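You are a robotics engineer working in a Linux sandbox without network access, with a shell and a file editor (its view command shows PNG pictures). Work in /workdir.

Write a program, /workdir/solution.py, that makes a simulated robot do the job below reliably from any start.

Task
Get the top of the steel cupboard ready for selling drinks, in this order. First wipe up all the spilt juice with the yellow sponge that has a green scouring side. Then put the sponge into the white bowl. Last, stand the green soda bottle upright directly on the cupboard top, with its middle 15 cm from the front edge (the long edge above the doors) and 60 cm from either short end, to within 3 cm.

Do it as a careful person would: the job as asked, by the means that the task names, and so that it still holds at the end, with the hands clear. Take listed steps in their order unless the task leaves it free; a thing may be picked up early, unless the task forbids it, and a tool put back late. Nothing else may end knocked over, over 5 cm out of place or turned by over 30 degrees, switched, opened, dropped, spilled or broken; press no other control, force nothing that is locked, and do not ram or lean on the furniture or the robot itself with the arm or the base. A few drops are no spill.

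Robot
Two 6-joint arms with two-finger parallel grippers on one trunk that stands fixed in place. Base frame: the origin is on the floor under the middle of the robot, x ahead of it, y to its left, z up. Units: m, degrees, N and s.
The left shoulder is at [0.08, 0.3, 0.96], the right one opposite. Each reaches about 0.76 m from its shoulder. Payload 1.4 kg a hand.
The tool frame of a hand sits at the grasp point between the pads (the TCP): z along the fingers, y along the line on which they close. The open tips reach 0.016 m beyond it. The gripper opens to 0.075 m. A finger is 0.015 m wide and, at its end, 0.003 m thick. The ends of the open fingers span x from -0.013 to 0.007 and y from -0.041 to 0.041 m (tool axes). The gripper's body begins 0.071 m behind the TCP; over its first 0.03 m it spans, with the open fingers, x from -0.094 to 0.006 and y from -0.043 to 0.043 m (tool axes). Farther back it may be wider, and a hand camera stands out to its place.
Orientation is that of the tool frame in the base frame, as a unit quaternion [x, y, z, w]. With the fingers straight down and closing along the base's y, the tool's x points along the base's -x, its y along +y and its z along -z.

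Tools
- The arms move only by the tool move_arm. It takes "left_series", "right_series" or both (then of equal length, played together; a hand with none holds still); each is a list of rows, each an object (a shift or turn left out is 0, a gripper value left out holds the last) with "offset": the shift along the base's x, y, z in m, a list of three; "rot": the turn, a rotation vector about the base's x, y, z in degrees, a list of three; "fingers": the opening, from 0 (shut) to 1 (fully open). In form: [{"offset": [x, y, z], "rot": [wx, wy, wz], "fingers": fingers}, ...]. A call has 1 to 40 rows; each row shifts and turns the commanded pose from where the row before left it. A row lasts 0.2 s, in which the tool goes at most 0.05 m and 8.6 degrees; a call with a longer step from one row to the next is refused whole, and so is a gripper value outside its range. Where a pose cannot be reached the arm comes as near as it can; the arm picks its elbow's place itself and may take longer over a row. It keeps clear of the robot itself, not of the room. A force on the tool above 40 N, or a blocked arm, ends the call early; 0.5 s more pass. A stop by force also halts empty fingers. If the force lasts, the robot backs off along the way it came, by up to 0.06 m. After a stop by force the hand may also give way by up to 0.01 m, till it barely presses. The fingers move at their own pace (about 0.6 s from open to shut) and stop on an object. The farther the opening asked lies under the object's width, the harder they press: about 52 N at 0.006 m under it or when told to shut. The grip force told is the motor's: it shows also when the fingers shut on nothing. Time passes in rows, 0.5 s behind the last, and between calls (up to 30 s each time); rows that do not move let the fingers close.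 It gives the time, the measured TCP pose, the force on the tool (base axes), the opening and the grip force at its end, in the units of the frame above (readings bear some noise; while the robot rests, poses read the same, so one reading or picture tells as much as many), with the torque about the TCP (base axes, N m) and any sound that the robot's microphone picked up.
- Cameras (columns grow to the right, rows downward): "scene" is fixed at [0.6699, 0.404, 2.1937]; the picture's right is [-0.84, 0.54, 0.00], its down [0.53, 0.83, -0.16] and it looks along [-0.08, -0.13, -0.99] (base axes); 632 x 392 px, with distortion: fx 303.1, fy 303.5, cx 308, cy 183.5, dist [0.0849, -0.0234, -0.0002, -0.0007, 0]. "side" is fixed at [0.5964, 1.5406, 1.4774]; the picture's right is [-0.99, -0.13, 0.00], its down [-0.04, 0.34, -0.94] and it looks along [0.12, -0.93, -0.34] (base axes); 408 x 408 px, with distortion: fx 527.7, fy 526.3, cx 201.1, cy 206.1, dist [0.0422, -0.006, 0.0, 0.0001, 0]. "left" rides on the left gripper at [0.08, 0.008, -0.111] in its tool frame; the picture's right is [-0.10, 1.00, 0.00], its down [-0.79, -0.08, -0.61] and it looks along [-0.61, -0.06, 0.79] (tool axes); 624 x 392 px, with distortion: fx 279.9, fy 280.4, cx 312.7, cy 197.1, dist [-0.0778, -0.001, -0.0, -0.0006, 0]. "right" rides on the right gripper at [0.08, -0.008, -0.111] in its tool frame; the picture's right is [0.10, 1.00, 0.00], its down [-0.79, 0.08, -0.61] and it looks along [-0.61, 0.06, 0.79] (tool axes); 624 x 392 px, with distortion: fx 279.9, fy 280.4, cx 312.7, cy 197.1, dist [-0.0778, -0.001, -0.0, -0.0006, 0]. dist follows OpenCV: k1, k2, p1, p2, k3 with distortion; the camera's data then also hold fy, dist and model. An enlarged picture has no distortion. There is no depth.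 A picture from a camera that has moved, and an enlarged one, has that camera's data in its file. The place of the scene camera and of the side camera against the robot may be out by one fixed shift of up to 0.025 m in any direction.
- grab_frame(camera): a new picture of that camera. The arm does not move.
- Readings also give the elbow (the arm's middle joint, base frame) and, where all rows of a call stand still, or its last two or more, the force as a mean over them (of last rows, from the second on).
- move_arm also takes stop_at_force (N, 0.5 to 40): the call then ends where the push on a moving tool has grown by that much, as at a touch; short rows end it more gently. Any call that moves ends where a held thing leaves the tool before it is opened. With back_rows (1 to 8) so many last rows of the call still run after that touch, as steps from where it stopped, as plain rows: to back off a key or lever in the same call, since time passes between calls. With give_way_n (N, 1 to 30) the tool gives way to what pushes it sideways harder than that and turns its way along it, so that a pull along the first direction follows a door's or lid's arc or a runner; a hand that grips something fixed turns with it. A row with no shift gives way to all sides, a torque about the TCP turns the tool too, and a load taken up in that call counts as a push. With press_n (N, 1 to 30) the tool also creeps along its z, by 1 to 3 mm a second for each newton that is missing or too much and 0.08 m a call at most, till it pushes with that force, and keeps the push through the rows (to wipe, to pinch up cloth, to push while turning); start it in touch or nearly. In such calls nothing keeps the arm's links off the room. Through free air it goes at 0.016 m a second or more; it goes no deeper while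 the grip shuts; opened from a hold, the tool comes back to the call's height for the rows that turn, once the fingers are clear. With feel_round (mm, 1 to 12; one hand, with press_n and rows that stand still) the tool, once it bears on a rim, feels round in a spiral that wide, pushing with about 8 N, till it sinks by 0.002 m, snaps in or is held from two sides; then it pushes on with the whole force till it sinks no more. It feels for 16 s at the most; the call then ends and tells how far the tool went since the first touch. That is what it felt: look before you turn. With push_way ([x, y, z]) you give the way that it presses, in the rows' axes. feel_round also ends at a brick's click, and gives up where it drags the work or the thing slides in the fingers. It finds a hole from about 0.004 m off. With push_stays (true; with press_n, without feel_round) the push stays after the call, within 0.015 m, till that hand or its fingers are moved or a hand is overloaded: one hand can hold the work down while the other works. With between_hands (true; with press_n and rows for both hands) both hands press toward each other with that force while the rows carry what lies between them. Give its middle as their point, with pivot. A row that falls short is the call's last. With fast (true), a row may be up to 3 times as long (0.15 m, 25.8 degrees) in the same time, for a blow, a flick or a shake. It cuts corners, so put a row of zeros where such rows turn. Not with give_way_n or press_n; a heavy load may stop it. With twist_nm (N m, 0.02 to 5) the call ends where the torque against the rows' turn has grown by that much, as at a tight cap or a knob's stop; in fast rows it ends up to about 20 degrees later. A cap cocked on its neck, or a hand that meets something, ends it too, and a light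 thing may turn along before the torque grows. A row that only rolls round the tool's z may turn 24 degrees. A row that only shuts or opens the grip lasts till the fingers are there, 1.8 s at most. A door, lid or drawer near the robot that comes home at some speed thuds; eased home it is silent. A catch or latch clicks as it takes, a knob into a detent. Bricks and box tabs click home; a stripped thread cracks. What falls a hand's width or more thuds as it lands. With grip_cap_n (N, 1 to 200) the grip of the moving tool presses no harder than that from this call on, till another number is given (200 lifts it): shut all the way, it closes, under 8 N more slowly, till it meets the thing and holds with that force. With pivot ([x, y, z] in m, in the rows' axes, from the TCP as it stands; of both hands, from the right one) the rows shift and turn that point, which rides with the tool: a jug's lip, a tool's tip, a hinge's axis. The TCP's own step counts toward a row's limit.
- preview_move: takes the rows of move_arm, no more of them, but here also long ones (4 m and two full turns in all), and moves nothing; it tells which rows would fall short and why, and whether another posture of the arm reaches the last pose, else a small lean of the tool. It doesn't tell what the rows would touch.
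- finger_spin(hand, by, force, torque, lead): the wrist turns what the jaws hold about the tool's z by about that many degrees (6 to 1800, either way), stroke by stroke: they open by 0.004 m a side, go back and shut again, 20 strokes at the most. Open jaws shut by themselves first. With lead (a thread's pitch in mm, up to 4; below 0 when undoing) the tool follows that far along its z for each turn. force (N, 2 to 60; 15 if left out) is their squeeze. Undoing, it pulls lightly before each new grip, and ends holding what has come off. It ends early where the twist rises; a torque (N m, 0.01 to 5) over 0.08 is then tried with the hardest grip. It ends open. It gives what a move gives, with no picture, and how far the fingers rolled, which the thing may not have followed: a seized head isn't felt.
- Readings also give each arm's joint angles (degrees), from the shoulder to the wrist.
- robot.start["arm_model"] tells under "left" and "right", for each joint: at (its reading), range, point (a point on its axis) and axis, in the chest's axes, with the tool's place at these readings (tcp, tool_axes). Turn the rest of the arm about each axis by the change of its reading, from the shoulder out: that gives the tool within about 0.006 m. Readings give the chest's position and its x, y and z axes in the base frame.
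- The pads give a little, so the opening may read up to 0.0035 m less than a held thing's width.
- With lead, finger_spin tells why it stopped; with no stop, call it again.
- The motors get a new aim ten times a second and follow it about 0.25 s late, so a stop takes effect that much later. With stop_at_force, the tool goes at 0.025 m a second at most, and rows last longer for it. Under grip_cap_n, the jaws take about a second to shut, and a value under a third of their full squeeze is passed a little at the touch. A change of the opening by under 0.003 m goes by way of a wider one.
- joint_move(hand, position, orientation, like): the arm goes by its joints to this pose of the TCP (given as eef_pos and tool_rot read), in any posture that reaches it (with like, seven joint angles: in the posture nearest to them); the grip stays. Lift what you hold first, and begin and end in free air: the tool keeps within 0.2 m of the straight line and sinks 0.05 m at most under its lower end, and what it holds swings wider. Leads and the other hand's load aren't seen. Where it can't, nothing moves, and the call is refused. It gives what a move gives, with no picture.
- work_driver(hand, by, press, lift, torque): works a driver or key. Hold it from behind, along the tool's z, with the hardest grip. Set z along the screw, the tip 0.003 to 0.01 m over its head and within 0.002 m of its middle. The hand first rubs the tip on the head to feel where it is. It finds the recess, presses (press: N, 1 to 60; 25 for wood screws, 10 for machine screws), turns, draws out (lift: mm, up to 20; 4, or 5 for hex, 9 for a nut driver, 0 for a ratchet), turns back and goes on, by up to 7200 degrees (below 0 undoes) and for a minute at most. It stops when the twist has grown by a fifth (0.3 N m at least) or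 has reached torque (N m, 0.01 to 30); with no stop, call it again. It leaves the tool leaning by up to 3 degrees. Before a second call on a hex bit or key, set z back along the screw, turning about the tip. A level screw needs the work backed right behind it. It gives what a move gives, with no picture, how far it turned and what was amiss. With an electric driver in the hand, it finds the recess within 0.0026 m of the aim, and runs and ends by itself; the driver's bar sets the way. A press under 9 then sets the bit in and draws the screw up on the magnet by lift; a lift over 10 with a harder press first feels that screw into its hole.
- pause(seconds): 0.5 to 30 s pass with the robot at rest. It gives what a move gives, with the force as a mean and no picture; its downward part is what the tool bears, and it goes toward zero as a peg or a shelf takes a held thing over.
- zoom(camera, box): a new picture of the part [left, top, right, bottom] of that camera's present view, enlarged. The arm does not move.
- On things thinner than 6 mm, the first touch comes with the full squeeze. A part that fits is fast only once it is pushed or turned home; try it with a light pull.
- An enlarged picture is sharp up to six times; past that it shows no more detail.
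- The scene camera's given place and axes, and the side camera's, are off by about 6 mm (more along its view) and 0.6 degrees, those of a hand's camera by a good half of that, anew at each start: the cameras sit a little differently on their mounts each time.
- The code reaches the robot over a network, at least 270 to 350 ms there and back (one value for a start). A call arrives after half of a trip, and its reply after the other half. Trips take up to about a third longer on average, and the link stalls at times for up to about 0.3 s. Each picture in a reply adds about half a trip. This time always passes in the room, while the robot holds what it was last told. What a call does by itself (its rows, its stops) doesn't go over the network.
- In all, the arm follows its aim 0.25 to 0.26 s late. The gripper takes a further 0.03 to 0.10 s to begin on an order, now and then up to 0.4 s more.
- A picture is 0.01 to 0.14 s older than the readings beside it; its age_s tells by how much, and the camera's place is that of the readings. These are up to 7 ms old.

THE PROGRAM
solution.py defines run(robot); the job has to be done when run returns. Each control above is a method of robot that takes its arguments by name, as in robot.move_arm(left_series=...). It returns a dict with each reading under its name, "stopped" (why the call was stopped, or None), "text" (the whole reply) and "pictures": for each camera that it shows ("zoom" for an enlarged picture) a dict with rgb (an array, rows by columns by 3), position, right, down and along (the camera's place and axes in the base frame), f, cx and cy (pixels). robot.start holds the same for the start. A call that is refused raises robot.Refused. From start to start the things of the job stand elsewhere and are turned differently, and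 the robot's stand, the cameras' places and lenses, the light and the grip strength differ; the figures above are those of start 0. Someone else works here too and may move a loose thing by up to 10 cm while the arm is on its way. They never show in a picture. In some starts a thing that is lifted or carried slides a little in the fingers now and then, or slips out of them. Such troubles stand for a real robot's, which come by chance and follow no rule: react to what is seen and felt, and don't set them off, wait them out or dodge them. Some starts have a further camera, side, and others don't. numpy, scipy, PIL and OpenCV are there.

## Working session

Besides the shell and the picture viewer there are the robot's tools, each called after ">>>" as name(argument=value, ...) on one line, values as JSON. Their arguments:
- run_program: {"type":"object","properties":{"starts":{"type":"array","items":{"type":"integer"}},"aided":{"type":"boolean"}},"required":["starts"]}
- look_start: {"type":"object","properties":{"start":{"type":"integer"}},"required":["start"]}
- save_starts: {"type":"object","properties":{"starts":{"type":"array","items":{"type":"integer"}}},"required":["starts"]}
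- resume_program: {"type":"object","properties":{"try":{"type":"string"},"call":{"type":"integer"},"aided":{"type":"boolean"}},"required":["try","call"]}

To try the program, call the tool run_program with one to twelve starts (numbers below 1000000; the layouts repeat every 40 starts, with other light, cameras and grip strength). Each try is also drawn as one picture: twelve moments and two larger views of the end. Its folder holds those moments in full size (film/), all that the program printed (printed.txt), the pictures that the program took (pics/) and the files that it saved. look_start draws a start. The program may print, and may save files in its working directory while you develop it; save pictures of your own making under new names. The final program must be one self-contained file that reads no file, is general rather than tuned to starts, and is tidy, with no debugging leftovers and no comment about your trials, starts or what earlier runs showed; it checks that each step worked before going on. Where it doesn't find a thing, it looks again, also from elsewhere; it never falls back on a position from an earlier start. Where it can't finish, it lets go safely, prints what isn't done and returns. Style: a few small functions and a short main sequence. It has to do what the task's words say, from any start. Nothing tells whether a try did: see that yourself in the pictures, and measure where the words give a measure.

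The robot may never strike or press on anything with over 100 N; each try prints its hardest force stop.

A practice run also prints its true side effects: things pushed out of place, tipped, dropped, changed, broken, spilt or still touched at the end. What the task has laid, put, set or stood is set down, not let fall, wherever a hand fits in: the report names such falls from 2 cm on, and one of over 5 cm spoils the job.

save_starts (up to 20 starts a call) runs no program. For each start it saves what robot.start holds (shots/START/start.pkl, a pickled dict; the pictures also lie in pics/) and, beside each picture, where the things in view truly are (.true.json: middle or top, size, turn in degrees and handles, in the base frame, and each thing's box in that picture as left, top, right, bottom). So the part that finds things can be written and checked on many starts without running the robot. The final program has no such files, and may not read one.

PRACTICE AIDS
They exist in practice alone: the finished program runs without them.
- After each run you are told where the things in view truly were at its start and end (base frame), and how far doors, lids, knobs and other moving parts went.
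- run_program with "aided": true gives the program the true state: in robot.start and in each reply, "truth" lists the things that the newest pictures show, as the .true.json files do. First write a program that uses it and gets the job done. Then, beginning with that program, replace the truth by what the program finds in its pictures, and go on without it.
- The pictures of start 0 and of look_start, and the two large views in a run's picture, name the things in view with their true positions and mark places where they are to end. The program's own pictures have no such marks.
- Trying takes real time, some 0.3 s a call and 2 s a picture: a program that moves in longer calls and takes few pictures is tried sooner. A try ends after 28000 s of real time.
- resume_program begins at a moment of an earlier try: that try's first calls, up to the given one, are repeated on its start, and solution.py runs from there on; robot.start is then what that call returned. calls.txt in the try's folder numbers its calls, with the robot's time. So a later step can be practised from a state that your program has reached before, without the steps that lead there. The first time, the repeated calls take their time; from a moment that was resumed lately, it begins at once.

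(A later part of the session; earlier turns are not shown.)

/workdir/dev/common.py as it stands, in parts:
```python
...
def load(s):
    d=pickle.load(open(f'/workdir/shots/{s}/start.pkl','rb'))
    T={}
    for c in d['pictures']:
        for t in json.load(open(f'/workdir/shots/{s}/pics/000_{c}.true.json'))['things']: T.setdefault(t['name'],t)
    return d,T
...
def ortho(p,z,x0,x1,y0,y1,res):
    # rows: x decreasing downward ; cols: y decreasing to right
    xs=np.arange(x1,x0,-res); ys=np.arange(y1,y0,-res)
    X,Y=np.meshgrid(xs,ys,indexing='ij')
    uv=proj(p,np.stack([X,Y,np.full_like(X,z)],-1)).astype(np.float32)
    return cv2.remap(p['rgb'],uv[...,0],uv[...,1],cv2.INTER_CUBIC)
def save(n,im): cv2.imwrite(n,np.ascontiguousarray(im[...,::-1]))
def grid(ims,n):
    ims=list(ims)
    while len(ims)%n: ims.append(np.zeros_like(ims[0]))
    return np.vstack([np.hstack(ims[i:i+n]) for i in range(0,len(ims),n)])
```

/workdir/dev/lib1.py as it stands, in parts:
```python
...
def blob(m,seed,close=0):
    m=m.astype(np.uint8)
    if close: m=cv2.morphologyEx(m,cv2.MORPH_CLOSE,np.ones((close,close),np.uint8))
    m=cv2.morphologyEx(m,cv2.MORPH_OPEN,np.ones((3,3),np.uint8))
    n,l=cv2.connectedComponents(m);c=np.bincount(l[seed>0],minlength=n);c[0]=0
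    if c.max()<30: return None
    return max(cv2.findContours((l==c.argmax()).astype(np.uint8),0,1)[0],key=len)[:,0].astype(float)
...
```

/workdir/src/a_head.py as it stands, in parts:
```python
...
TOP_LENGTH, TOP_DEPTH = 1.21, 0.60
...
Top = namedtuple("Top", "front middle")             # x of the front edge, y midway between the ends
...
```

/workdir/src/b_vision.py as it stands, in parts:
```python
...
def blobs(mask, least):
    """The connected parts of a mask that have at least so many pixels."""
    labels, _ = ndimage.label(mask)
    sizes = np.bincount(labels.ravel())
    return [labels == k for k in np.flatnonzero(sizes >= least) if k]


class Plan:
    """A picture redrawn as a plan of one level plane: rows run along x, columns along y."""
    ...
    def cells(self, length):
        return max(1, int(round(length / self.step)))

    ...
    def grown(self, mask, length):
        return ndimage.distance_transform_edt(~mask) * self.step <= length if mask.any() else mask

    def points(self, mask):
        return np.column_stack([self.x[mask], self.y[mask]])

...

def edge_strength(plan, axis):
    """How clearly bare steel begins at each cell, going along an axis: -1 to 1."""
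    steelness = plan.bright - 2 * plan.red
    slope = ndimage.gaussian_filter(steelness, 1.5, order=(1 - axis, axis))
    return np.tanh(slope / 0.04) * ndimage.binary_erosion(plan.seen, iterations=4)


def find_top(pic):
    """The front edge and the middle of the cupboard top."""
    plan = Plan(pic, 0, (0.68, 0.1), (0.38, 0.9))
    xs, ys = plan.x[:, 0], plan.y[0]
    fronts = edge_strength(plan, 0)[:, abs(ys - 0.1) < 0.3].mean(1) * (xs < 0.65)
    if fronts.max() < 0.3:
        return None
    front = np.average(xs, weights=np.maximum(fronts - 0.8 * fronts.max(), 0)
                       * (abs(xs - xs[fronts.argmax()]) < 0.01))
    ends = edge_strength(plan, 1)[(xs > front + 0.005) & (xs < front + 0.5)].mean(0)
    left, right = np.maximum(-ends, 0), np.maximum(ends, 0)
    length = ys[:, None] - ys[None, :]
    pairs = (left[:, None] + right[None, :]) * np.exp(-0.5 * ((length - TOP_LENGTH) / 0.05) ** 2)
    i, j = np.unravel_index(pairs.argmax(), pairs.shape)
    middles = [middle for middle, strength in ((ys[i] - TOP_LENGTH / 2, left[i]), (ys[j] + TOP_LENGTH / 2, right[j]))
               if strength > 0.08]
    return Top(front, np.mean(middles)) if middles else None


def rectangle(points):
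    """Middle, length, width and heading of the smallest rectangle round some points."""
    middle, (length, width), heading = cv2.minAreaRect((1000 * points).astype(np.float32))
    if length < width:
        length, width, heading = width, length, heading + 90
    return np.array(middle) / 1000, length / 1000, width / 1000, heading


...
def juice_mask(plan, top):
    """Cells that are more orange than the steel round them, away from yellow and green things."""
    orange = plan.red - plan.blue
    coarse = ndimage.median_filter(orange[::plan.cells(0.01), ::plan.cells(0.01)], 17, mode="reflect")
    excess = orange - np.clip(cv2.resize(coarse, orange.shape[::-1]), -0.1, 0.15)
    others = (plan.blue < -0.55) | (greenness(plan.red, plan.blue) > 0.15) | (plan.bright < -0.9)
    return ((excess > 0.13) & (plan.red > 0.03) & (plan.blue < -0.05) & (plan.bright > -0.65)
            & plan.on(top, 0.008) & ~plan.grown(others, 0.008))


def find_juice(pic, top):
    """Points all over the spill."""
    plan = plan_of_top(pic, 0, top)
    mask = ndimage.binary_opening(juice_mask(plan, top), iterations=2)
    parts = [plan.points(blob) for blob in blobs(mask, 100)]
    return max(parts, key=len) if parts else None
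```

```bash
cd /workdir/dev && cat common.py lib0.py lib1.py t_vis.py
```

```text
import json,pickle,numpy as np,os,cv2
def load(s):
    d=pickle.load(open(f'/workdir/shots/{s}/start.pkl','rb'))
    T={}
    for c in d['pictures']:
        for t in json.load(open(f'/workdir/shots/{s}/pics/000_{c}.true.json'))['things']: T.setdefault(t['name'],t)
    return d,T
def proj(p,P):
    P=np.asarray(P,float); q=P-p['position']
    z=q@p['along']; x=q@p['right']/z; y=q@p['down']/z
    k=p.get('dist'); 
    if k is not None:
        r2=x*x+y*y; g=1+k[0]*r2+k[1]*r2*r2+k[4]*r2**3
        x,y=x*g+2*k[2]*x*y+k[3]*(r2+2*x*x), y*g+k[2]*(r2+2*y*y)+2*k[3]*x*y
    return np.stack([p['cx']+p['f']*x,p['cy']+p.get('fy',p['f'])*y],-1)
def ortho(p,z,x0,x1,y0,y1,res):
    # rows: x decreasing downward ; cols: y decreasing to right
    xs=np.arange(x1,x0,-res); ys=np.arange(y1,y0,-res)
    X,Y=np.meshgrid(xs,ys,indexing='ij')
    uv=proj(p,np.stack([X,Y,np.full_like(X,z)],-1)).astype(np.float32)
    return cv2.remap(p['rgb'],uv[...,0],uv[...,1],cv2.INTER_CUBIC)
def save(n,im): cv2.imwrite(n,np.ascontiguousarray(im[...,::-1]))
def grid(ims,n):
    ims=list(ims)
    while len(ims)%n: ims.append(np.zeros_like(ims[0]))
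    return np.vstack([np.hstack(ims[i:i+n]) for i in range(0,len(ims),n)])
import numpy as np, pickle, time
from scipy.spatial.transform import Rotation as Rot
np.set_printoptions(precision=4,suppress=True,linewidth=200)
SIDE={'left':1,'right':-1}
UP,FORE,L45=0.264,0.25224,0.0738
WT=np.array([0.044,0,0.1665])
def ik(hand,p,R):
    W=p-R@WT-[0.06,0.3*SIDE[hand],0.96]
    az=np.arctan2(W[1],W[0])
    phi,a,b=Rot.from_matrix(Rot.from_euler('z',-az).as_matrix()@R).as_euler('YXZ')
    phi=(phi+np.pi/4)%(2*np.pi)-np.pi/4
    h=np.hypot(W[0],W[1])-0.02-L45*np.sin(phi); v=W[2]-L45*np.cos(phi)
    d=np.hypot(h,v)
    if d>UP+FORE: return None
    bend=np.arccos((d*d-UP*UP-FORE*FORE)/(2*UP*FORE))
    q2=np.arctan2(h,v)-np.arctan2(FORE*np.sin(bend),UP+FORE*np.cos(bend))
    q3=bend+np.radians(13.76)
    return np.degrees([az,q2,q3,phi-q2-q3,a,b])
def fk(hand,q):
    az,q2,q3,q4,a,b=np.radians(q); phi=q2+q3+q4; f=q2+q3-np.radians(13.76)
    h=0.02+UP*np.sin(q2)+FORE*np.sin(f)+L45*np.sin(phi); v=UP*np.cos(q2)+FORE*np.cos(f)+L45*np.cos(phi)
    R=Rot.from_euler('z',az).as_matrix()@Rot.from_euler('YXZ',[phi,a,b]).as_matrix()
    return np.array([0.06+h*np.cos(az),0.3*SIDE[hand]+h*np.sin(az),0.96+v])+R@WT,R
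def tool(heading,pitch,roll=0):
    return Rot.from_euler('ZYZ',[heading,180-pitch,roll],degrees=True).as_matrix()
def pose(r,h): return np.array(r[h+'_eef_pos']),Rot.from_quat(r[h+'_tool_rot']).as_matrix()
def rv(A,B): return Rot.from_matrix(A@B.T).as_rotvec(degrees=True)
class Bot:
    def __init__(s,robot):
        s.robot=robot; s.r=robot.start; s.log=[('start',robot.start,None)]
        s.cmd={h:pose(s.r,h) for h in SIDE}
    def rec(s,tag,r):
        if 't' in r: s.r=r
        s.log.append((tag,r,dict(s.cmd))); return r
    def rows(s,h,poses,fingers=None,**kw):
        rows=[];p0,R0=s.cmd[h]
        for p,R in poses:
            rows.append({'offset':(p-p0).tolist(),'rot':rv(R,R0).tolist()}); p0,R0=p,R
            if fingers is not None: rows[-1]['fingers']=fingers
        s.cmd[h]=(p0,R0)
        for i in range(0,len(rows),40):
            r=s.rec('move',s.robot.move_arm(**{h+'_series':rows[i:i+40]},**kw))
            for k in r:
                if 'out of reach' in k: print('  !!',k,r[k])
            if r['stopped']: print('  stopped',r['stopped']); break
        return r
    def goto(s,h,p,R,step=0.025,**kw):
        p=np.array(p,float); p0,R0=s.cmd[h]
        q0,q1=ik(h,p0,R0),ik(h,p,R)
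        n=int(max(np.linalg.norm(p-p0)/step,np.linalg.norm(rv(R,R0))/5,np.abs(q1-q0).max()/6))+1
        return s.rows(h,[fk(h,q0+(q1-q0)*k/n) for k in range(1,n+1)],**kw)
    def line(s,h,p,R=None,step=0.02,**kw):
        p=np.array(p,float); p0,R0=s.cmd[h]; R=R0 if R is None else R; w=rv(R,R0)
        n=int(max(np.linalg.norm(p-p0)/step,np.linalg.norm(w)/5))+1
        return s.rows(h,[(p0+(p-p0)*k/n,Rot.from_rotvec(w*k/n,degrees=True).as_matrix()@R0) for k in range(1,n+1)],**kw)
    def grip(s,h,f,**kw): return s.rows(h,[s.cmd[h]]*3,fingers=f,**kw)
    def show(s,h,tag=''):
        p,R=pose(s.r,h); print(tag,'t',s.r['t'],'p',p,'err mm',np.round(1000*(p-s.cmd[h][0]),1),'deg',np.round(rv(R,s.cmd[h][1]),1),'F',s.r[h+'_wrist_force'],'w',s.r[h+'_width'],s.r[h+'_grip_force'])
    def pic(s,c,box=None):
        r=s.robot.grab_frame(camera=c) if box is None else s.robot.zoom(camera=c,box=[int(v) for v in box])
        s.log.append(('pic',r,dict(s.cmd),s.r,c))
        return r['pictures'][c if box is None else 'zoom']
    def dump(s): pickle.dump(s.log,open('log.pkl','wb'))
def proj(p,P):
    P=np.asarray(P,float); q=P-p['position']
    z=q@p['along']; x=q@p['right']/z; y=q@p['down']/z
    k=p.get('dist')
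    if k is not None:
        r2=x*x+y*y; g=1+k[0]*r2+k[1]*r2*r2
        x,y=x*g+2*k[2]*x*y+k[3]*(r2+2*x*x), y*g+k[2]*(r2+2*y*y)+2*k[3]*x*y
    return np.stack([p['cx']+p['f']*x,p['cy']+p.get('fy',p['f'])*y],-1)
def box_of(p,c,r):
    uv=proj(p,np.array(c)+r*np.array([[1,0,0],[-1,0,0],[0,1,0],[0,-1,0],[0,0,1],[0,0,-1]]))
    H,W=p['rgb'].shape[:2]
    return [*np.maximum(uv.min(0),0),*np.minimum(uv.max(0),[W,H])]
import cv2,sys
from scipy.optimize import least_squares
def rays(p,uv):
    K=np.array([[p['f'],0,p['cx']],[0,p.get('fy',p['f']),p['cy']],[0,0,1]])
    return cv2.undistortPointsIter(np.asarray(uv,float).reshape(-1,1,2),K,np.asarray(p.get('dist',np.zeros(5))),None,None,(3,30,1e-9))[:,0]
def axes(p): return np.stack([p['right'],p['down'],p['along']],1)
def onplane(p,uv,z):
    d=np.c_[rays(p,uv),np.ones(len(uv))]@axes(p).T
    return p['position']+d*((z-p['position'][2])/d[:,2])[:,None]
def masks(p):
    im=cv2.GaussianBlur(p['rgb'].astype(np.float32),(0,0),0.7)+4
    rg=np.log(im[...,0]/im[...,1]);bg=np.log(im[...,2]/im[...,1])
    ok=((seedmask(p,np.array([[x,y,0.9] for x in np.linspace(0.5,0.75,6) for y in np.linspace(-0.05,0.3,6)]),1)>0)|(p["along"][2]>0.3))&(im[...,1]>70)&(rg>-0.05)&(rg<0.35)&(bg>-0.3)&(bg<0.02)
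    rg-=np.median(rg[ok]);bg-=np.median(bg[ok])
    return dict(sponge=(rg<-0.24),juice=(rg-bg>0.19)&(bg<-0.08)&(rg>0.05)&(bg>-0.55),plate=(bg<-0.6)&(rg>-0.12),cloth=(rg+bg>0.22)&(rg>0.15)&(im[...,0]>70),dark=(im.max(2)<75)&(rg>-0.2))
D=np.stack([np.cos(np.arange(24)*np.pi/12),np.sin(np.arange(24)*np.pi/12)],1)
def blob(m,seed,close=0):
    m=m.astype(np.uint8)
    if close: m=cv2.morphologyEx(m,cv2.MORPH_CLOSE,np.ones((close,close),np.uint8))
    m=cv2.morphologyEx(m,cv2.MORPH_OPEN,np.ones((3,3),np.uint8))
    n,l=cv2.connectedComponents(m);c=np.bincount(l[seed>0],minlength=n);c[0]=0
    if c.max()<30: return None
    return max(cv2.findContours((l==c.argmax()).astype(np.uint8),0,1)[0],key=len)[:,0].astype(float)
def seedmask(p,P,grow=15):
    q=P-p['position'];z=q@p['along'];ok=(z>0.02)&(np.hypot(q@p['right'],q@p['down'])<1.75*z)
    m=np.zeros(p['rgb'].shape[:2],np.uint8)
    if ok.sum()>2: cv2.fillConvexPoly(m,cv2.convexHull(proj(p,P[ok]).astype(np.int32)),1)
    return cv2.dilate(m,np.ones((grow,grow),np.uint8))
def slab(c,yaw,L=0.094,W=0.064,r=0.006,z0=0.923,z1=0.931):
    a=np.radians(np.arange(0,360,15)+7.5);P=np.stack([np.sign(np.cos(a))*(L/2-r)+r*np.cos(a),np.sign(np.sin(a))*(W/2-r)+r*np.sin(a)],1)
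    P=P@np.array([[np.cos(yaw),np.sin(yaw)],[-np.sin(yaw),np.cos(yaw)]])+c[:2]
    return np.vstack([np.c_[P,np.full(24,z)] for z in (z0,z1)])
def sponge_truth(T):
    c=np.array(T['sponge']['corners']);e=[c[1]-c[0]+c[2]-c[3],c[2]-c[1]+c[3]-c[0]]; e=max(e,key=lambda v:np.linalg.norm(v[:2]))
    return np.array(T['sponge']['centre']),np.arctan2(e[1],e[0])
ring=np.stack([np.cos(np.arange(48)*np.pi/24),np.sin(np.arange(48)*np.pi/24),np.zeros(48)],1)
def reference(p,T):
    M=masks(p);top=np.array(T['steel cupboard top']['top'])
    seeds=dict(sponge=slab(*sponge_truth(T)),juice=top+[-0.142,-0.05,0]+0.04*ring,plate=np.r_[T['plastic plate']['centre'][:2],0.913]+0.077*ring,cloth=np.array(T['dish cloth']['corners']))
    R={k:onplane(p,blob(M[k],seedmask(p,seeds[k]),9 if k=='cloth' else 0),z) for k,z in dict(sponge=0.931,juice=0.9,plate=0.912,cloth=0.902).items()}
    A=np.array([cv2.minAreaRect(R['sponge'][:,:2].astype(np.float32)*1000)[0],cv2.minEnclosingCircle(R['plate'][:,:2].astype(np.float32)*1000)[0]])/1000
    B=np.array([T['sponge']['centre'][:2],T['plastic plate']['centre'][:2]])
    a=A@[1,1j];b=B@[1,1j];k=(b[1]-b[0])/(a[1]-a[0]);print('scale,yaw',abs(k),np.degrees(np.angle(k)),'shift',(B-A)[0]*1000,'sponge',cv2.minAreaRect(R['sponge'][:,:2].astype(np.float32)*1000)[1])
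    for v in R.values():
        w=(v[:,:2]@[1,1j]-a[0])*k+b[0];v[:,0],v[:,1]=w.real,w.imag
    R['sponge']=seeds['sponge'];R['plate']=seeds['plate']
    return R
def observe(p,R):
    M=masks(p);hid=cv2.dilate(cv2.morphologyEx(M['dark'].astype(np.uint8),cv2.MORPH_OPEN,np.ones((5,5),np.uint8)),np.ones((9,9),np.uint8));hid[:3]=hid[-3:]=1;hid[:,:3]=hid[:,-3:]=1
    O=[]
    for k,P in R.items():
        c=blob(M[k],seedmask(p,P),13 if k=='cloth' else 0)
        if c is None: continue
        xy=rays(p,c);S=xy@D.T;h=hid[c[:,1].astype(int),c[:,0].astype(int)]>0
        ok=S.max(0)-(S[h].max(0) if h.any() else -9)>1.5/p['f']
        q=P-p['position'];z=q@p['along']
        if ok.any(): O.append((k,P[z>0.03],D[ok],S.max(0)[ok]+0.5/p['f']))
    return O
def resid(C,A,O):
    r=[]
    for k,P,d,s in O:
        q=(P-C)@A;r.append(280*(((q[:,:2]/q[:,2:])@d.T).max(0)-s))
    return np.concatenate(r)

def truth(r): return {t['name']:t for t in r['truth']}
def handfit(b,h,R):
    p=b.pic(h);O=observe(p,R);tcp,Rt=pose(b.r,h)
    def cam(x):
        Q=Rot.from_rotvec(x[3:],degrees=True).as_matrix();return tcp+x[:3]/1000+Q@(p['position']-tcp),Q@axes(p)
    x=np.zeros(6)
    for sc in (5,1): x=least_squares(lambda x:np.r_[resid(*cam(x),O),x[:3]/8,x[3:]/3],x,loss='cauchy',f_scale=sc).x
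    r=resid(*cam(x),O);print('fit dp',x[:3].round(1),'dR',x[3:].round(1),'n',len(r),'med',np.median(abs(r)).round(2),''.join(o[0][0] for o in O))
    return x[:3]/1000,Rot.from_rotvec(x[3:],degrees=True).as_matrix()
def sp(b):
    T=truth(b.r)
    if 'sponge' in T: c,y=sponge_truth(T); print('   sponge',c,round(np.degrees(y)%180),'top',T['sponge']['top_z'],'corner z',np.array(T['sponge']['corners'])[:,2])
def side(b,c,r=0.1): b.pic('side',box_of(b.robot.start['pictures']['side'],c,r))
def over(b,c,r=0.1): return b.pic('scene',box_of(b.robot.start['pictures']['scene'],c,r))
def reach(h,p,R):
    p=np.array(p,float);u=np.r_[p[:2]-[0.06,0.3*SIDE[h]],0];u/=np.linalg.norm(u);n=0
    while ik(h,p,R) is None or ik(h,p,R)[2]<22: p-=0.001*u;n+=1
    if n: print('  clamp',n)
    return p
def settle(b,h,p,R,n=2):
    for i in range(n):
        q,Q=pose(b.r,h);e=p-q;w=rv(R,Q)
        if np.linalg.norm(e)<0.002: break
        R2=Rot.from_rotvec(0.5*w,degrees=True).as_matrix()@b.cmd[h][1]
        b.line(h,reach(h,b.cmd[h][0]+0.9*e,R2),R2)
def run(robot):
    sys.stdout=open('out.txt','w')
    b=Bot(robot); h='left'
    try: job(b,h)
    except Exception:
        import traceback; traceback.print_exc(file=sys.stdout)
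    finally: b.dump(); sys.stdout.flush(); sys.stdout=sys.__stdout__
def unit(hd): return np.array([np.cos(np.radians(hd)),np.sin(np.radians(hd)),0])
import sys,time
from common import *
exec(open('../src/a_head.py').read()+open('../src/b_vision.py').read())
from m2 import sponge_truth
np.set_printoptions(precision=1,suppress=True,linewidth=200)
E=[];ims=[];t0=time.time()
for s in sorted(int(x) for x in os.listdir('../shots')):
    d,T=load(s);p=d['pictures']['scene'];tt=np.array(T['steel cupboard top']['top'][:2])
    top=find_top(p)
    if top is None: print(s,'no top');continue
    sp,bw,bt,ju=find_sponge(p,top),find_bowl(p,top),find_bottle(p,top),find_juice(p,top)
    goal=np.array([top.front+0.15,top.middle])-(tt+[-0.145,0])
    ref=ju.mean(0)-(tt+[-0.142,-0.05]) if ju is not None else goal
    f=lambda a,n:np.full(2,np.nan) if a is None else a-T[n]['centre'][:2]-ref
    e=np.r_[goal-ref,f(sp and sp.place,'sponge'),f(bw,'cereal bowl'),f(bt,'soda bottle')]*1000
    ya=np.nan if sp is None else (sp.heading-np.degrees(sponge_truth(T)[1])+90)%180-90
    E.append(np.r_[e,ya])
    if not(np.abs(e)<12).all() or ju is None or not 900<len(ju)<1600: print(s,e,round(ya,1),None if ju is None else len(ju))
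E=np.array(E);print('mean',np.nanmean(E,0),'\nstd',np.nanstd(E,0),(time.time()-t0)/60)
```

```bash
cd /workdir/dev && cat e4.py e5.py sheet.py; cat > t_top.py <<'EOF'
from common import *
exec(open('../src/a_head.py').read()+open('../src/b_vision.py').read())
ims=[]
import sys
for s in [int(a) for a in sys.argv[1:]]:
    d,T=load(s);p=d['pictures']['scene']
    im=ortho(p,0.9,0.3,1.2,-0.8,1.0,0.003).copy()
    cv2.putText(im,f"{s} {np.round(p['position'],2)}",(5,15),0,0.5,(255,255,0),1)
    ims.append(im)
save('v.png',grid(ims,3))
EOF
python3 t_top.py 0 7 13 20 23 30 31 39 1046 1047 1054 1056
```

```text
def job(b,h):
    T=truth(b.r); c,yaw=sponge_truth(T); yaw=(np.degrees(yaw)+90)%180-90
    p,R=b.cmd[h]; b.line(h,p+[-0.02,0,0.08]); b.goto(h,[0.38,0.35,1.05],tool(0,25))
    ref=reference(b.pic('scene'),T); PT=50
    u=unit(yaw); R=tool(yaw,PT)
    g=np.r_[c[:2],0.924]-0.022*u
    b.goto(h,g-0.03*u+[0,0,0.06],R); dp,dR=handfit(b,h,ref)
    b.line(h,g-0.02*u+[0,0,0.03]-dp,dR.T@R); settle(b,h,g-0.02*u+[0,0,0.03]-dp,dR.T@R); b.show(h); dp,dR=handfit(b,h,ref)
    e=g-(pose(b.r,h)[0]+dp)
    b.line(h,b.cmd[h][0]+e,step=0.008); b.show(h,'at'); print(g-dp); side(b,c-0.07*u,0.12); sp(b)
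    b.grip(h,0.0,grip_cap_n=10); b.show(h,'grip'); sp(b)
    z0=pose(b.r,h)[0][2]
    b.line(h,b.cmd[h][0]+[0,0,0.06]); b.show(h,'lift'); sp(b)
    j=ref['juice'].mean(0); hd=np.degrees(np.arctan2(j[1]-0.3,j[0]-0.06)); u=unit(hd); v=unit(hd+90)
    over(b,j,0.08)
    R=dR.T@tool(hd,PT); s=reach(h,np.r_[j[:2],z0]-0.022*u-dp*[1,1,0],R)
    b.goto(h,reach(h,s+0.08*v+[0,0,0.04],R),R)
    for dz in (0.0,-0.01,-0.02): b.line(h,reach(h,s+0.08*v+[0,0,dz],R),step=0.01); b.show(h,dz); sp(b)
    side(b,j-0.05*u,0.15)
    for k in (0.03,-0.02,-0.07):
        b.line(h,s+k*v+[0,0,dz],step=0.01); b.show(h,'wipe'); sp(b); over(b,j,0.08)
    side(b,j-0.05*u,0.15)
    b.line(h,reach(h,b.cmd[h][0]+[0,0,0.07],R)); b.goto(h,[0.45,0.3,1.02],tool(0,45)); sp(b)
    over(b,j,0.08); b.pic(h)
    B=np.array(T['cereal bowl']['centre']);hd=np.degrees(np.arctan2(B[1]-0.3,B[0]-0.06)); u=unit(hd)
    r=np.hypot(B[0]-0.06,B[1]-0.3);pt=np.interp(r,[0.69,0.77],[55,73]);R=dR.T@tool(hd,pt);print('bowl r',r,'pitch',pt)
    t=reach(h,np.r_[B[:2],0.972]-0.025*u-dp,R)
    b.goto(h,reach(h,t+[0,0,0.06]-0.04*u,R),R);b.show(h);sp(b)
    b.line(h,reach(h,t+[0,0,0.04],R));b.show(h);sp(b)
    b.line(h,t,step=0.008);b.show(h);sp(b);settle(b,h,t,R);b.show(h);sp(b); side(b,B-0.08*u,0.15);over(b,B,0.1)
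    b.grip(h,0.85);b.show(h);sp(b); side(b,B-0.08*u,0.15)
    b.line(h,reach(h,t+[0,0,0.06]-0.04*u,R));b.goto(h,[0.45,0.3,1.02],tool(0,45)); sp(b);over(b,B,0.1)
def bt(b,h):
    T=truth(b.r);t=T.get('soda bottle');q=ik(h,*pose(b.r,h));qc=ik(h,*b.cmd[h])
    print('    bottle',t and (t['centre'],t['tilt'],t['foot_top_z'][0]),'dq',None if q is None or qc is None else (q-qc).round(1), [ (k,v) for k,v in b.r.items() if 'sound' in k or 'hear' in k])
def job(b,h):
    h='right';T=truth(b.r);B=np.array(T['soda bottle']['centre']);top=np.array(T['steel cupboard top']['top']);G=top+[-0.152,0,0]
    az=lambda P:np.degrees(np.arctan2(P[1]+0.3,P[0]-0.06))
    neck=b.robot.start['pictures']['scene']['f']<400
    p,R=b.cmd[h]; b.line(h,p+[-0.02,0,0.08]); b.goto(h,[0.36,-0.3,1.06],tool(0,40))
    z=1.122 if neck else 1.035;PT=88;u=unit(az(B));R=tool(az(B),PT);g=np.r_[B[:2],z]+0.005*u
    b.goto(h,g-0.12*u,R);settle(b,h,g-0.12*u,R);b.show(h);b.pic(h);b.pic('scene')
    b.line(h,b.cmd[h][0]+0.06*u);settle(b,h,g-0.06*u,R);b.show(h);p=b.pic(h)
    c=blob(masks(p)['sponge'],seedmask(p,np.r_[B[:2],1.135]+0.016*ring,25));xy=rays(p,c);m=(xy.min(0)+xy.max(0))/2
    d=axes(p)@np.r_[m,1];P=p['position']+d*((B-p['position'])@u)/(d@u);print('cap',P,np.ptp(xy,axis=0))
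    v=unit(az(B)+90);e=((P-B)@v)*v
    b.line(h,b.cmd[h][0]+e);b.line(h,b.cmd[h][0]+0.06*u,step=0.008);b.show(h);bt(b,h);b.pic(h);side(b,B,0.16)
    b.grip(h,0,grip_cap_n=40);b.show(h,'grip');bt(b,h)
    for i in range(3):
        b.line(h,b.cmd[h][0]+[0,0,0.02],step=0.005);b.show(h,'up');bt(b,h)
    side(b,B,0.16);b.pic(h)
    R=tool(az(G),PT);t=np.r_[G[:2],z]+0.005*unit(az(G))
    b.goto(h,t+[0,0,0.06],R,step=0.012);b.show(h,'over');bt(b,h);side(b,G+[0,0,0.12],0.16);over(b,G+[0,0,0.1],0.12)
    for i in range(4):
        b.line(h,b.cmd[h][0]-[0,0,0.02],step=0.005);b.show(h,'down');bt(b,h)
    side(b,G+[0,0,0.12],0.16)
    b.grip(h,1.0);b.show(h,'open');bt(b,h)
    b.line(h,b.cmd[h][0]-0.1*unit(az(G)),step=0.01);b.show(h,'back');bt(b,h);b.pic(h);over(b,G+[0,0,0.1],0.12)
    print(b.r['text'])
import sys
from common import *
# usage: sheet.py rundir cams ncol height [first last]
L=pickle.load(open(sys.argv[1]+'/log.pkl','rb'));cams=sys.argv[2].split(',');n=int(sys.argv[3]);H=int(sys.argv[4]);ims=[]
for e in L:
    if e[0]=='pic' and e[4] in cams:
        im=list(e[1]['pictures'].values())[0]['rgb']
        if e[4] in('left','right'): im=im[::-1,::-1]
        ims.append(im)
if len(sys.argv)>5: ims=ims[int(sys.argv[5]):int(sys.argv[6])]
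W=max(int(i.shape[1]*H/i.shape[0]) for i in ims);W=min(W,int(H*1.6));o=[]
for k,i in enumerate(ims):
    f=min(H/i.shape[0],W/i.shape[1]);i=cv2.resize(i,None,fx=f,fy=f,interpolation=cv2.INTER_AREA)[:H,:W];c=np.zeros((H,W,3),np.uint8);c[:i.shape[0],:i.shape[1]]=i;cv2.putText(c,str(k),(3,16),0,0.6,(0,255,255),2);o.append(c)
save('/workdir/dev/v.png',grid(o,n))
```

View /workdir/dev/v.png

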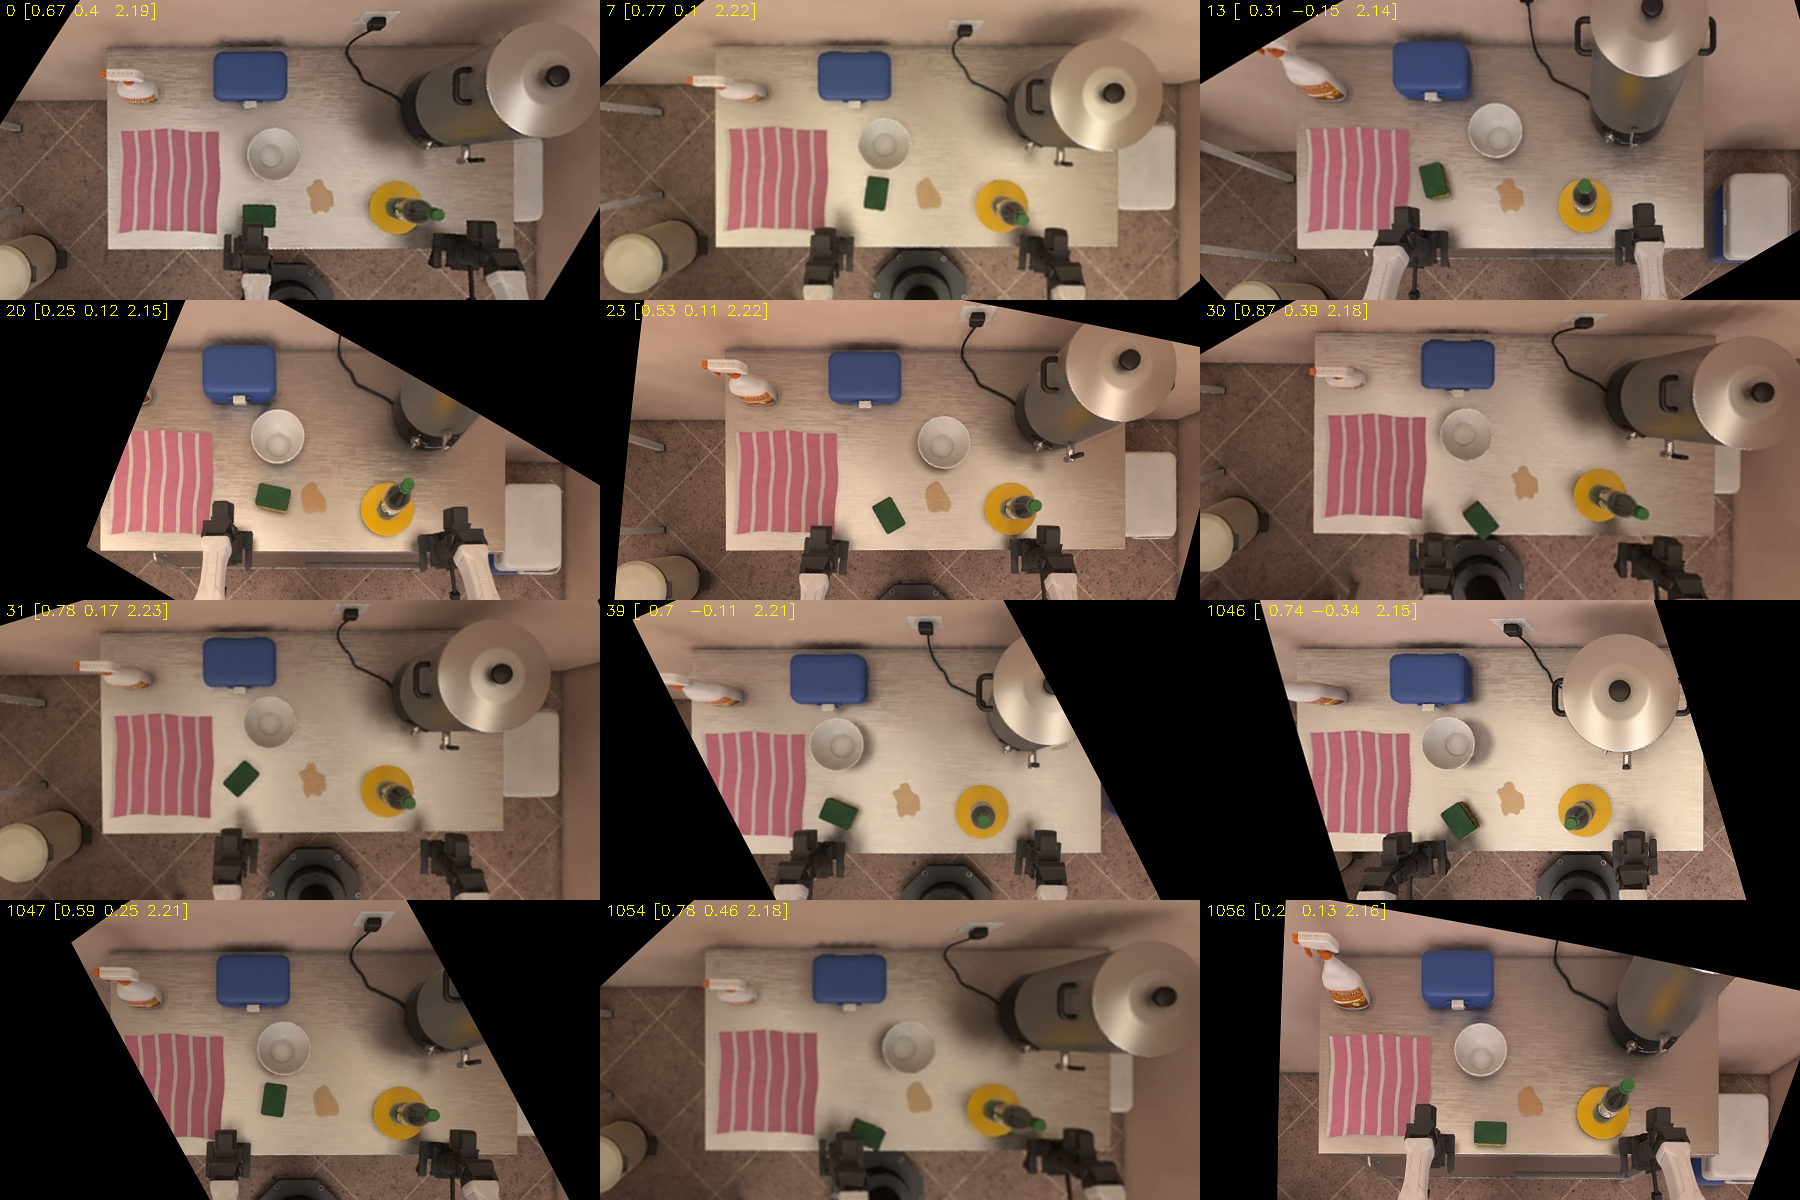

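```bash
cd /workdir && python3 - <<'EOF'
s=open('src/b_vision.py').read()
i=s.index('def edge_strength');j=s.index('def rectangle')
s=s[:i]+'''def edge_strength(plan, axis):
    """How clearly bare steel begins at each cell, going along an axis: -1 to 1."""
    steelness = plan.bright - 2 * plan.red
    slope = ndimage.gaussian_filter(steelness, 1.5, order=(1 - axis, axis))
    return np.tanh(slope / 0.05) * ndimage.binary_erosion(plan.seen, iterations=4)


def find_top(pic):
    """The cupboard top, by its front edge and the corners at which that ends."""
    plan = Plan(pic, 0, (0.68, 0.1), (0.38, 0.9))
    xs, ys = plan.x[:, 0], plan.y[0]
    steel_behind = np.roll(plan.bright > -0.8, -plan.cells(0.008), 0)
    rises = edge_strength(plan, 0) * steel_behind
    fronts = rises[:, abs(ys - 0.1) < 0.3].mean(1) * (xs < 0.65)
    if fronts.max() < 0.3:
        return None
    front = np.average(xs, weights=np.maximum(fronts - 0.8 * fronts.max(), 0)
                       * (abs(xs - xs[fronts.argmax()]) < 0.01))
    edge = ndimage.uniform_filter1d(rises, 7, axis=1)[abs(xs - front) < 0.009].max(0)
    span = np.ones(plan.cells(0.06)) / plan.cells(0.06)
    corners = np.convolve(edge, np.r_[-span, 0, span], "same")
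    ends = abs(edge_strength(plan, 1)[(xs > front + 0.005) & (xs < front + 0.2)]).mean(0)
    left, right = (np.maximum(way * corners, 0) * (0.1 + ends) for way in (1, -1))
    length = ys[:, None] - ys[None, :]
    pairs = (left[:, None] + right[None, :]) * np.exp(-0.5 * ((length - TOP_LENGTH) / 0.08) ** 2)
    i, j = np.unravel_index(pairs.argmax(), pairs.shape)
    middles = [middle for middle, strength in ((ys[i] - TOP_LENGTH / 2, left[i]), (ys[j] + TOP_LENGTH / 2, right[j]))
               if strength > 0.1]
    DBG.append((ys[i]-ys[j],left[i],right[j]))
    return Top(front, np.mean(middles)) if middles else None


'''+s[j:]
open('src/b_vision.py','w').write(s)
s=open('dev/t_vis.py').read()
s=s.replace("E=[];","DBG=[];E=[];").replace("[-0.142,-0.05]","[-0.140,-0.031]").replace("np.abs(e)<12","np.abs(e)<8").replace("None if ju is None else len(ju))","None if ju is None else len(ju),np.array(DBG[-1])*100)")
open('dev/t_vis.py','w').write(s)
EOF
cd dev && python3 t_vis.py 2>&1 | tail -40
```

```text
9 [ -0.  -23.9   0.1   0.8   2.   -0.9   1.   -1.9] 1.0 1303 [116.8  66.4  82.9]
14 [  -2.  -121.2   -3.7    3.6    3.     0.8   -1.    -5.2] -0.0 1238 [120.6  78.9   1.5]
19 [  -1.4 -225.5   -0.3    4.1    2.6    2.5    1.6   -1.5] 0.1 1252 [121.6  81.    2.1]
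29 [ -2.1 -88.1   0.3   2.4   3.9  -0.1  -5.1  -0.1] -0.7 1301 [122.8  66.7   4.8]
32 [ -0.7 -39.5  -0.9   2.2   1.3   0.5  -1.7   2.5] 0.2 1250 [113.4  47.   75.4]
33 [ -0.6 -16.5  -0.6   1.7   1.4   2.5   0.4   3.5] 0.1 1240 [117.   76.1  67.9]
35 [-1.8 -2.3  nan  nan  4.2  0.7 -4.8 -0.3] nan 1373 [122.   97.3  77.6]
36 [   0.9 -146.1    0.4    0.2    0.9   -1.1   -0.1   -0.1] 0.9 1334 [122.2  80.8   2.9]
39 [  -2.1 -183.4   -0.1    4.3    4.9    2.6    2.9   -5.4] -1.3 1366 [121.   82.5   0. ]
1046 [   0.1 -120.6   -1.2    2.2    3.1    1.4   -0.9   -4.6] 1.0 1359 [120.2  79.9   1.3]
1047 [  -3.  -222.2   -0.4    3.1    4.     4.8   -0.    -2.2] 0.2 1304 [121.   79.7   0. ]
1050 [   0.3 -128.2    3.3   -0.2    2.3   -2.2    1.3   -0.2] -1.3 1316 [120.4  78.8   2.7]
1054 [-3.7  1.4  nan  nan  3.3  3.4 -2.7 -0.6] nan 1208 [122.2 104.   52.5]
1055 [  -0.1 -228.7    0.5   -0.3    0.9    0.3    0.9    1.3] -0.4 1298 [121.   78.5   0. ]
1056 [-295.8  405.3 -292.8  402.3 -292.8  402.3 -292.8  403.3] 1.3 1955 [120.   78.9  54.3]
1057 [   0.4 -182.1   -2.4   -0.1    2.4   -0.1    5.4   -2.1] 0.8 1327 [121.   82.4   0. ]
mean [ -6.1 -21.1  -4.9   8.7  -1.5   6.9  -5.3   5.9  -0.1] 
std [37.7 85.1 38.2 52.2 38.  51.5 37.5 51.8  0.9] 0.5111013174057006
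```

```bash
cd /workdir && python3 - <<'EOF'
s=open('src/b_vision.py').read()
i=s.index('    edge = ndimage.uniform');j=s.index('    length = ys[:, None]')
s=s[:i]+'''    band = abs(xs - front) < 0.009
    edge = ndimage.uniform_filter1d(rises, 7, axis=1)[band].max(0)
    hidden = ~plan.seen | ((plan.bright < -0.8) & (plan.red < -0.03))
    maybe_edge = np.maximum(edge, hidden[band].mean(0) > 0.3)
    before = np.r_[np.zeros(plan.cells(0.06) + 1), np.ones(plan.cells(0.06))] / plan.cells(0.06)
    ends = abs(edge_strength(plan, 1)[(xs > front + 0.005) & (xs < front + 0.2)]).mean(0)
    left, right = (np.maximum(np.convolve(edge, inside, "same") - np.convolve(maybe_edge, inside[::-1], "same"), 0)
                   * (0.1 + ends) for inside in (before, before[::-1]))
'''+s[j:]
s=s.replace('''    parts = [plan.points(blob) for blob in blobs(mask, 100)]
    return max(parts, key=len) if parts else None''','''    orange = plan.red - plan.blue

    def contrast(blob):
        return (orange[blob].mean() - np.percentile(orange[plan.grown(blob, 0.012) & ~blob], 75)) * blob.sum() ** 0.5

    parts = blobs(mask, 100)
    return plan.points(max(parts, key=contrast)) if parts else None''')
open('src/b_vision.py','w').write(s)
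EOF
cd dev && python3 t_vis.py 2>&1 | tail -40
```

```text
14 [ -2.  274.8  -3.2   3.7   3.    0.8   1.   -7.2] -0.9 1239 [121.    0.   69.1]
29 [ -2.  103.9   0.3   2.4   4.   -0.1  -5.   -0.1] -0.7 1300 [121.    0.   29.5]
35 [-1.8 -2.3  nan  nan  4.2  0.7 -4.8 -0.3] nan 1373 [122.   97.3  77.6]
1054 [-3.7  1.4  nan  nan  3.3  3.4 -2.7 -0.6] nan 1208 [122.2 104.   52.5]
1055 [  0.2 275.3   1.   -0.3   1.2   0.3   1.2   1.3] -0.0 1330 [117.4   0.   29.7]
mean [-1.2 11.4  0.2  1.8  3.4  0.2 -0.4 -0.9 -0.2] 
std [ 1.3 50.8  1.4  1.4  1.8  2.2  2.3  2.5  0.9] 0.4523378491401672
```

```bash
cd /workdir/dev && python3 t_top.py 14 29 1055 19 36 1050
```

```text
(no output)
```

View /workdir/dev/v.png

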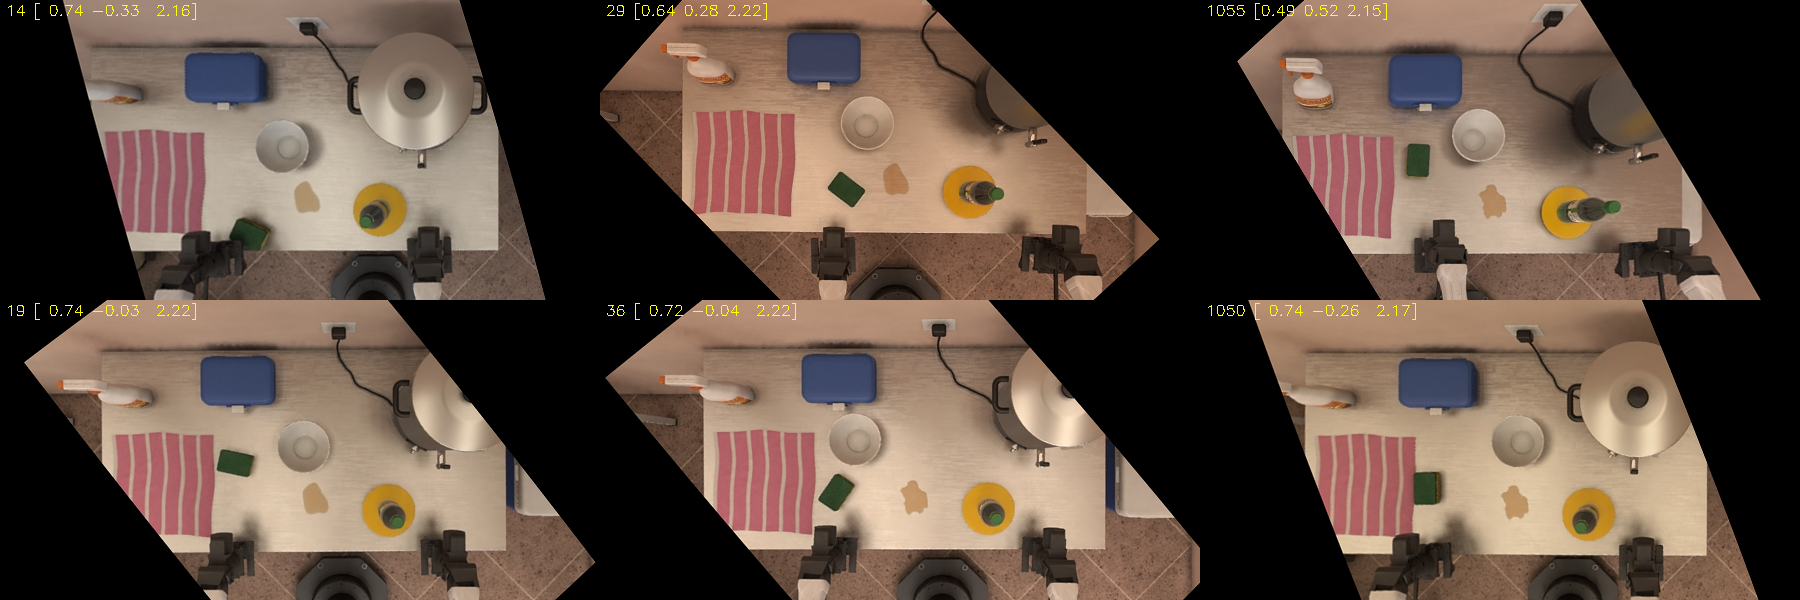

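```bash
cd /workdir && python3 - <<'EOF'
s=open('src/b_vision.py').read()
s=s.replace("hidden = ~plan.seen | ((plan.bright < -0.8) & (plan.red < -0.03))","hidden = ~plan.seen | ((plan.bright < -0.6) & (plan.red < 0.02))")
s=s.replace('''    pairs = (left[:, None] + right[None, :]) * np.exp(-0.5 * ((length - TOP_LENGTH) / 0.08) ** 2)
''','''    covered = 4 * plan.step * np.cumsum(edge - 0.3 * (maybe_edge < 1))
    pairs = (left + covered)[:, None] + (right - covered)[None, :] - 0.5 * ((length - TOP_LENGTH) / 0.06) ** 2
''')
open('src/b_vision.py','w').write(s)
EOF
cd dev && sed -i 's/if not(np.abs(e)<8)/if not(np.abs(e)<7)/' t_vis.py && python3 t_vis.py 2>&1 | tail -40
```

```text
13 [-3.3 -1.8  0.5  3.6  7.7  0.2 -2.3 -3.8] 0.3 1388 [122.4  48.2  27.8]
14 [-2.  -7.2 -3.7  3.6  3.   0.8 -1.  -5.2] -0.0 1239 [121.    0.   67.3]
29 [ -2.1 101.9   0.3   2.4   3.9  -0.1  -5.1  -0.1] -0.7 1301 [121.    0.   26.4]
35 [-1.8 -2.3  nan  nan  4.2  0.7 -4.8 -0.3] nan 1373 [122.   97.3  77.6]
39 [-2.1 -7.4 -0.5  4.3  4.9  2.6  2.9 -5.4] -0.8 1366 [121.    0.   80.8]
1043 [-0.9  4.   0.8  2.6  7.1 -3.  -1.9 -4. ] -1.5 1313 [121.8  96.9  92.1]
1054 [-3.7  1.4  nan  nan  3.3  3.4 -2.7 -0.6] nan 1208 [122.2 104.   52.5]
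1055 [  0.2 257.3   1.   -0.3   1.2   0.3   1.2   1.3] 0.1 1330 [119.2   0.   25.9]
mean [-1.2  6.4  0.2  1.8  3.4  0.2 -0.4 -0.9 -0.2] 
std [ 1.3 35.3  1.5  1.5  1.8  2.1  2.3  2.3  1. ] 0.42771461804707844
```

```bash
cd /workdir && python3 - <<'EOF'
s=open('src/b_vision.py').read()
i=s.index('def find_top');j=s.index('def rectangle')
s=s[:i]+'''def front_edge(plan):
    """The x of the front edge (or None), and for each y how surely the edge runs there and may run there."""
    xs, ys = plan.x[:, 0], plan.y[0]
    steel_behind = np.roll(plan.bright > -0.8, -plan.cells(0.008), 0)
    rises = edge_strength(plan, 0) * steel_behind
    rows = rises[:, abs(ys - ys.mean()) < 0.3].mean(1) * (xs < xs.mean())
    if rows.max() < 0.3:
        return None, None, None
    band = abs(xs - xs[rows.argmax()]) < 0.009
    front = np.average(xs, weights=np.maximum(rows - 0.8 * rows.max(), 0) * band)
    sure = ndimage.uniform_filter1d(rises, 7, axis=1)[band].max(0)
    hidden = ~plan.seen | ((plan.bright < -0.6) & (plan.red < 0.02))
    return front, sure, np.maximum(sure, hidden[band].mean(0) > 0.3)


def find_top(pic):
    """The cupboard top, by its front edge and the ends at which that stops."""
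    plan = Plan(pic, 0, (0.70, 0.1), (0.40, 0.9))
    xs, ys = plan.x[:, 0], plan.y[0]
    front, sure, maybe = front_edge(plan)
    if front is None:
        return None
    across = edge_strength(plan, 1)
    near, whole = (across[(xs > front + 0.005) & (xs < front + depth)] for depth in (0.2, TOP_DEPTH - 0.05))
    span = np.r_[np.zeros(plan.cells(0.06) + 1), np.ones(plan.cells(0.06))] / plan.cells(0.06)

    def ends(way):
        corner = np.convolve(sure, span[::way], "same") - np.convolve(maybe, span[::-way], "same")
        return np.maximum(corner, 0) * abs(near).mean(0) + np.maximum(-way * whole.mean(0), 0)

    left, right = ends(1), ends(-1)
    covered = 4 * plan.step * np.cumsum(sure - 0.3 * (maybe < 1))
    misfit = 0.5 * ((ys[:, None] - ys - TOP_LENGTH) / 0.05) ** 2
    pairs = (left + covered)[:, None] + right - covered - misfit
    i, j = np.unravel_index(pairs.argmax(), pairs.shape)
    weights = np.clip([left[i], right[j]], 0.12, 0.3) - 0.12
    DBG.append((ys[i]-ys[j],left[i],right[j]))
    if not weights.any():
        return None
    return Top(front, np.average([ys[i] - TOP_LENGTH / 2, ys[j] + TOP_LENGTH / 2], weights=weights))


'''+s[j:]
open('src/b_vision.py','w').write(s)
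EOF
cd dev && echo 'D=np.array(DBG);print(D[:,0].min(),D[:,0].max(),np.sort(D[:,1:].sum(1))[:6]*100)' >> t_vis.py && python3 t_vis.py 2>&1 | tail -40
```

```text
13 [-3.3 -1.8  0.5  3.6  7.7  0.2 -2.3 -3.8] 0.3 1388 [122.4 107.3  77.6]
35 [-1.7 -2.3  nan  nan  4.3  0.7 -4.7 -0.3] nan 1372 [122.  181.9  69.4]
1049 [-1.7 -1.5  1.3  4.8  4.3 -4.5  1.3 -7.5] -0.1 1362 [121.2  19.9 149.4]
1054 [-3.7 -0.7  nan  nan  3.3  3.3 -2.7 -0.7] nan 1207 [121.8 187.3  46.5]
1055 [   0.1 -234.6    0.8   -0.3    1.1    0.4    1.1    1.4] -0.4 1286 [121.   59.7   0. ]
mean [-1.2 -3.8  0.1  1.8  3.4  0.2 -0.5 -0.8 -0.1] 
std [ 1.3 30.1  1.4  1.4  1.8  2.   2.3  2.6  0.9] 0.3727237582206726
1.196000000000001 1.224000000000001 [ 59.3  59.7  82.9  84.  120.1 120.2]
```

```bash
cd /workdir/dev && python3 sheet.py ../runs/007_start0 right 4 280 && cp v.png v1.png && python3 sheet.py ../runs/007_start4 right 4 280 && python3 -c "
import cv2,numpy as np
a=cv2.imread('v1.png');b=cv2.imread('v.png');cv2.imwrite('v.png',np.vstack([a[:280],b[:280]]))"; cat ../runs/007_start0/out.txt | cut -c1-260 | head -40
```

```text
 t 8.6 p [ 0.4602 -0.1819  1.1209] err mm [ 2.1 -2.3 -2.8] deg [-0.5  0.3 -0.1] F [2.4, -0.5, 0.4] w 0.0753 0.0
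 t 12.2 p [ 0.5173 -0.1644  1.1231] err mm [-2.4 -0.5 -1.5] deg [-0.4 -0.2  0.2] F [-4.0, -0.4, -1.9] w 0.0753 0.0
Traceback (most recent call last):
  File "solution.py", line 168, in run
    try: job(b,h)
         ~~~^^^^^
  File "solution.py", line 184, in job
    c=blob(masks(p)['sponge'],seedmask(p,np.r_[B[:2],1.135]+0.016*ring,25));xy=rays(p,c);m=(xy.min(0)+xy.max(0))/2
                                                                               ~~~~^^^^^
  File "solution.py", line 80, in rays
    return cv2.undistortPointsIter(np.asarray(uv,float).reshape(-1,1,2),K,np.asarray(p.get('dist',np.zeros(5))),None,None,(3,30,1e-9))[:,0]
                                   ~~~~~~~~~~~~~~~~~~~~~~~~~~~~^^^^^^^^
ValueError: cannot reshape array of size 1 into shape (1,2)
```

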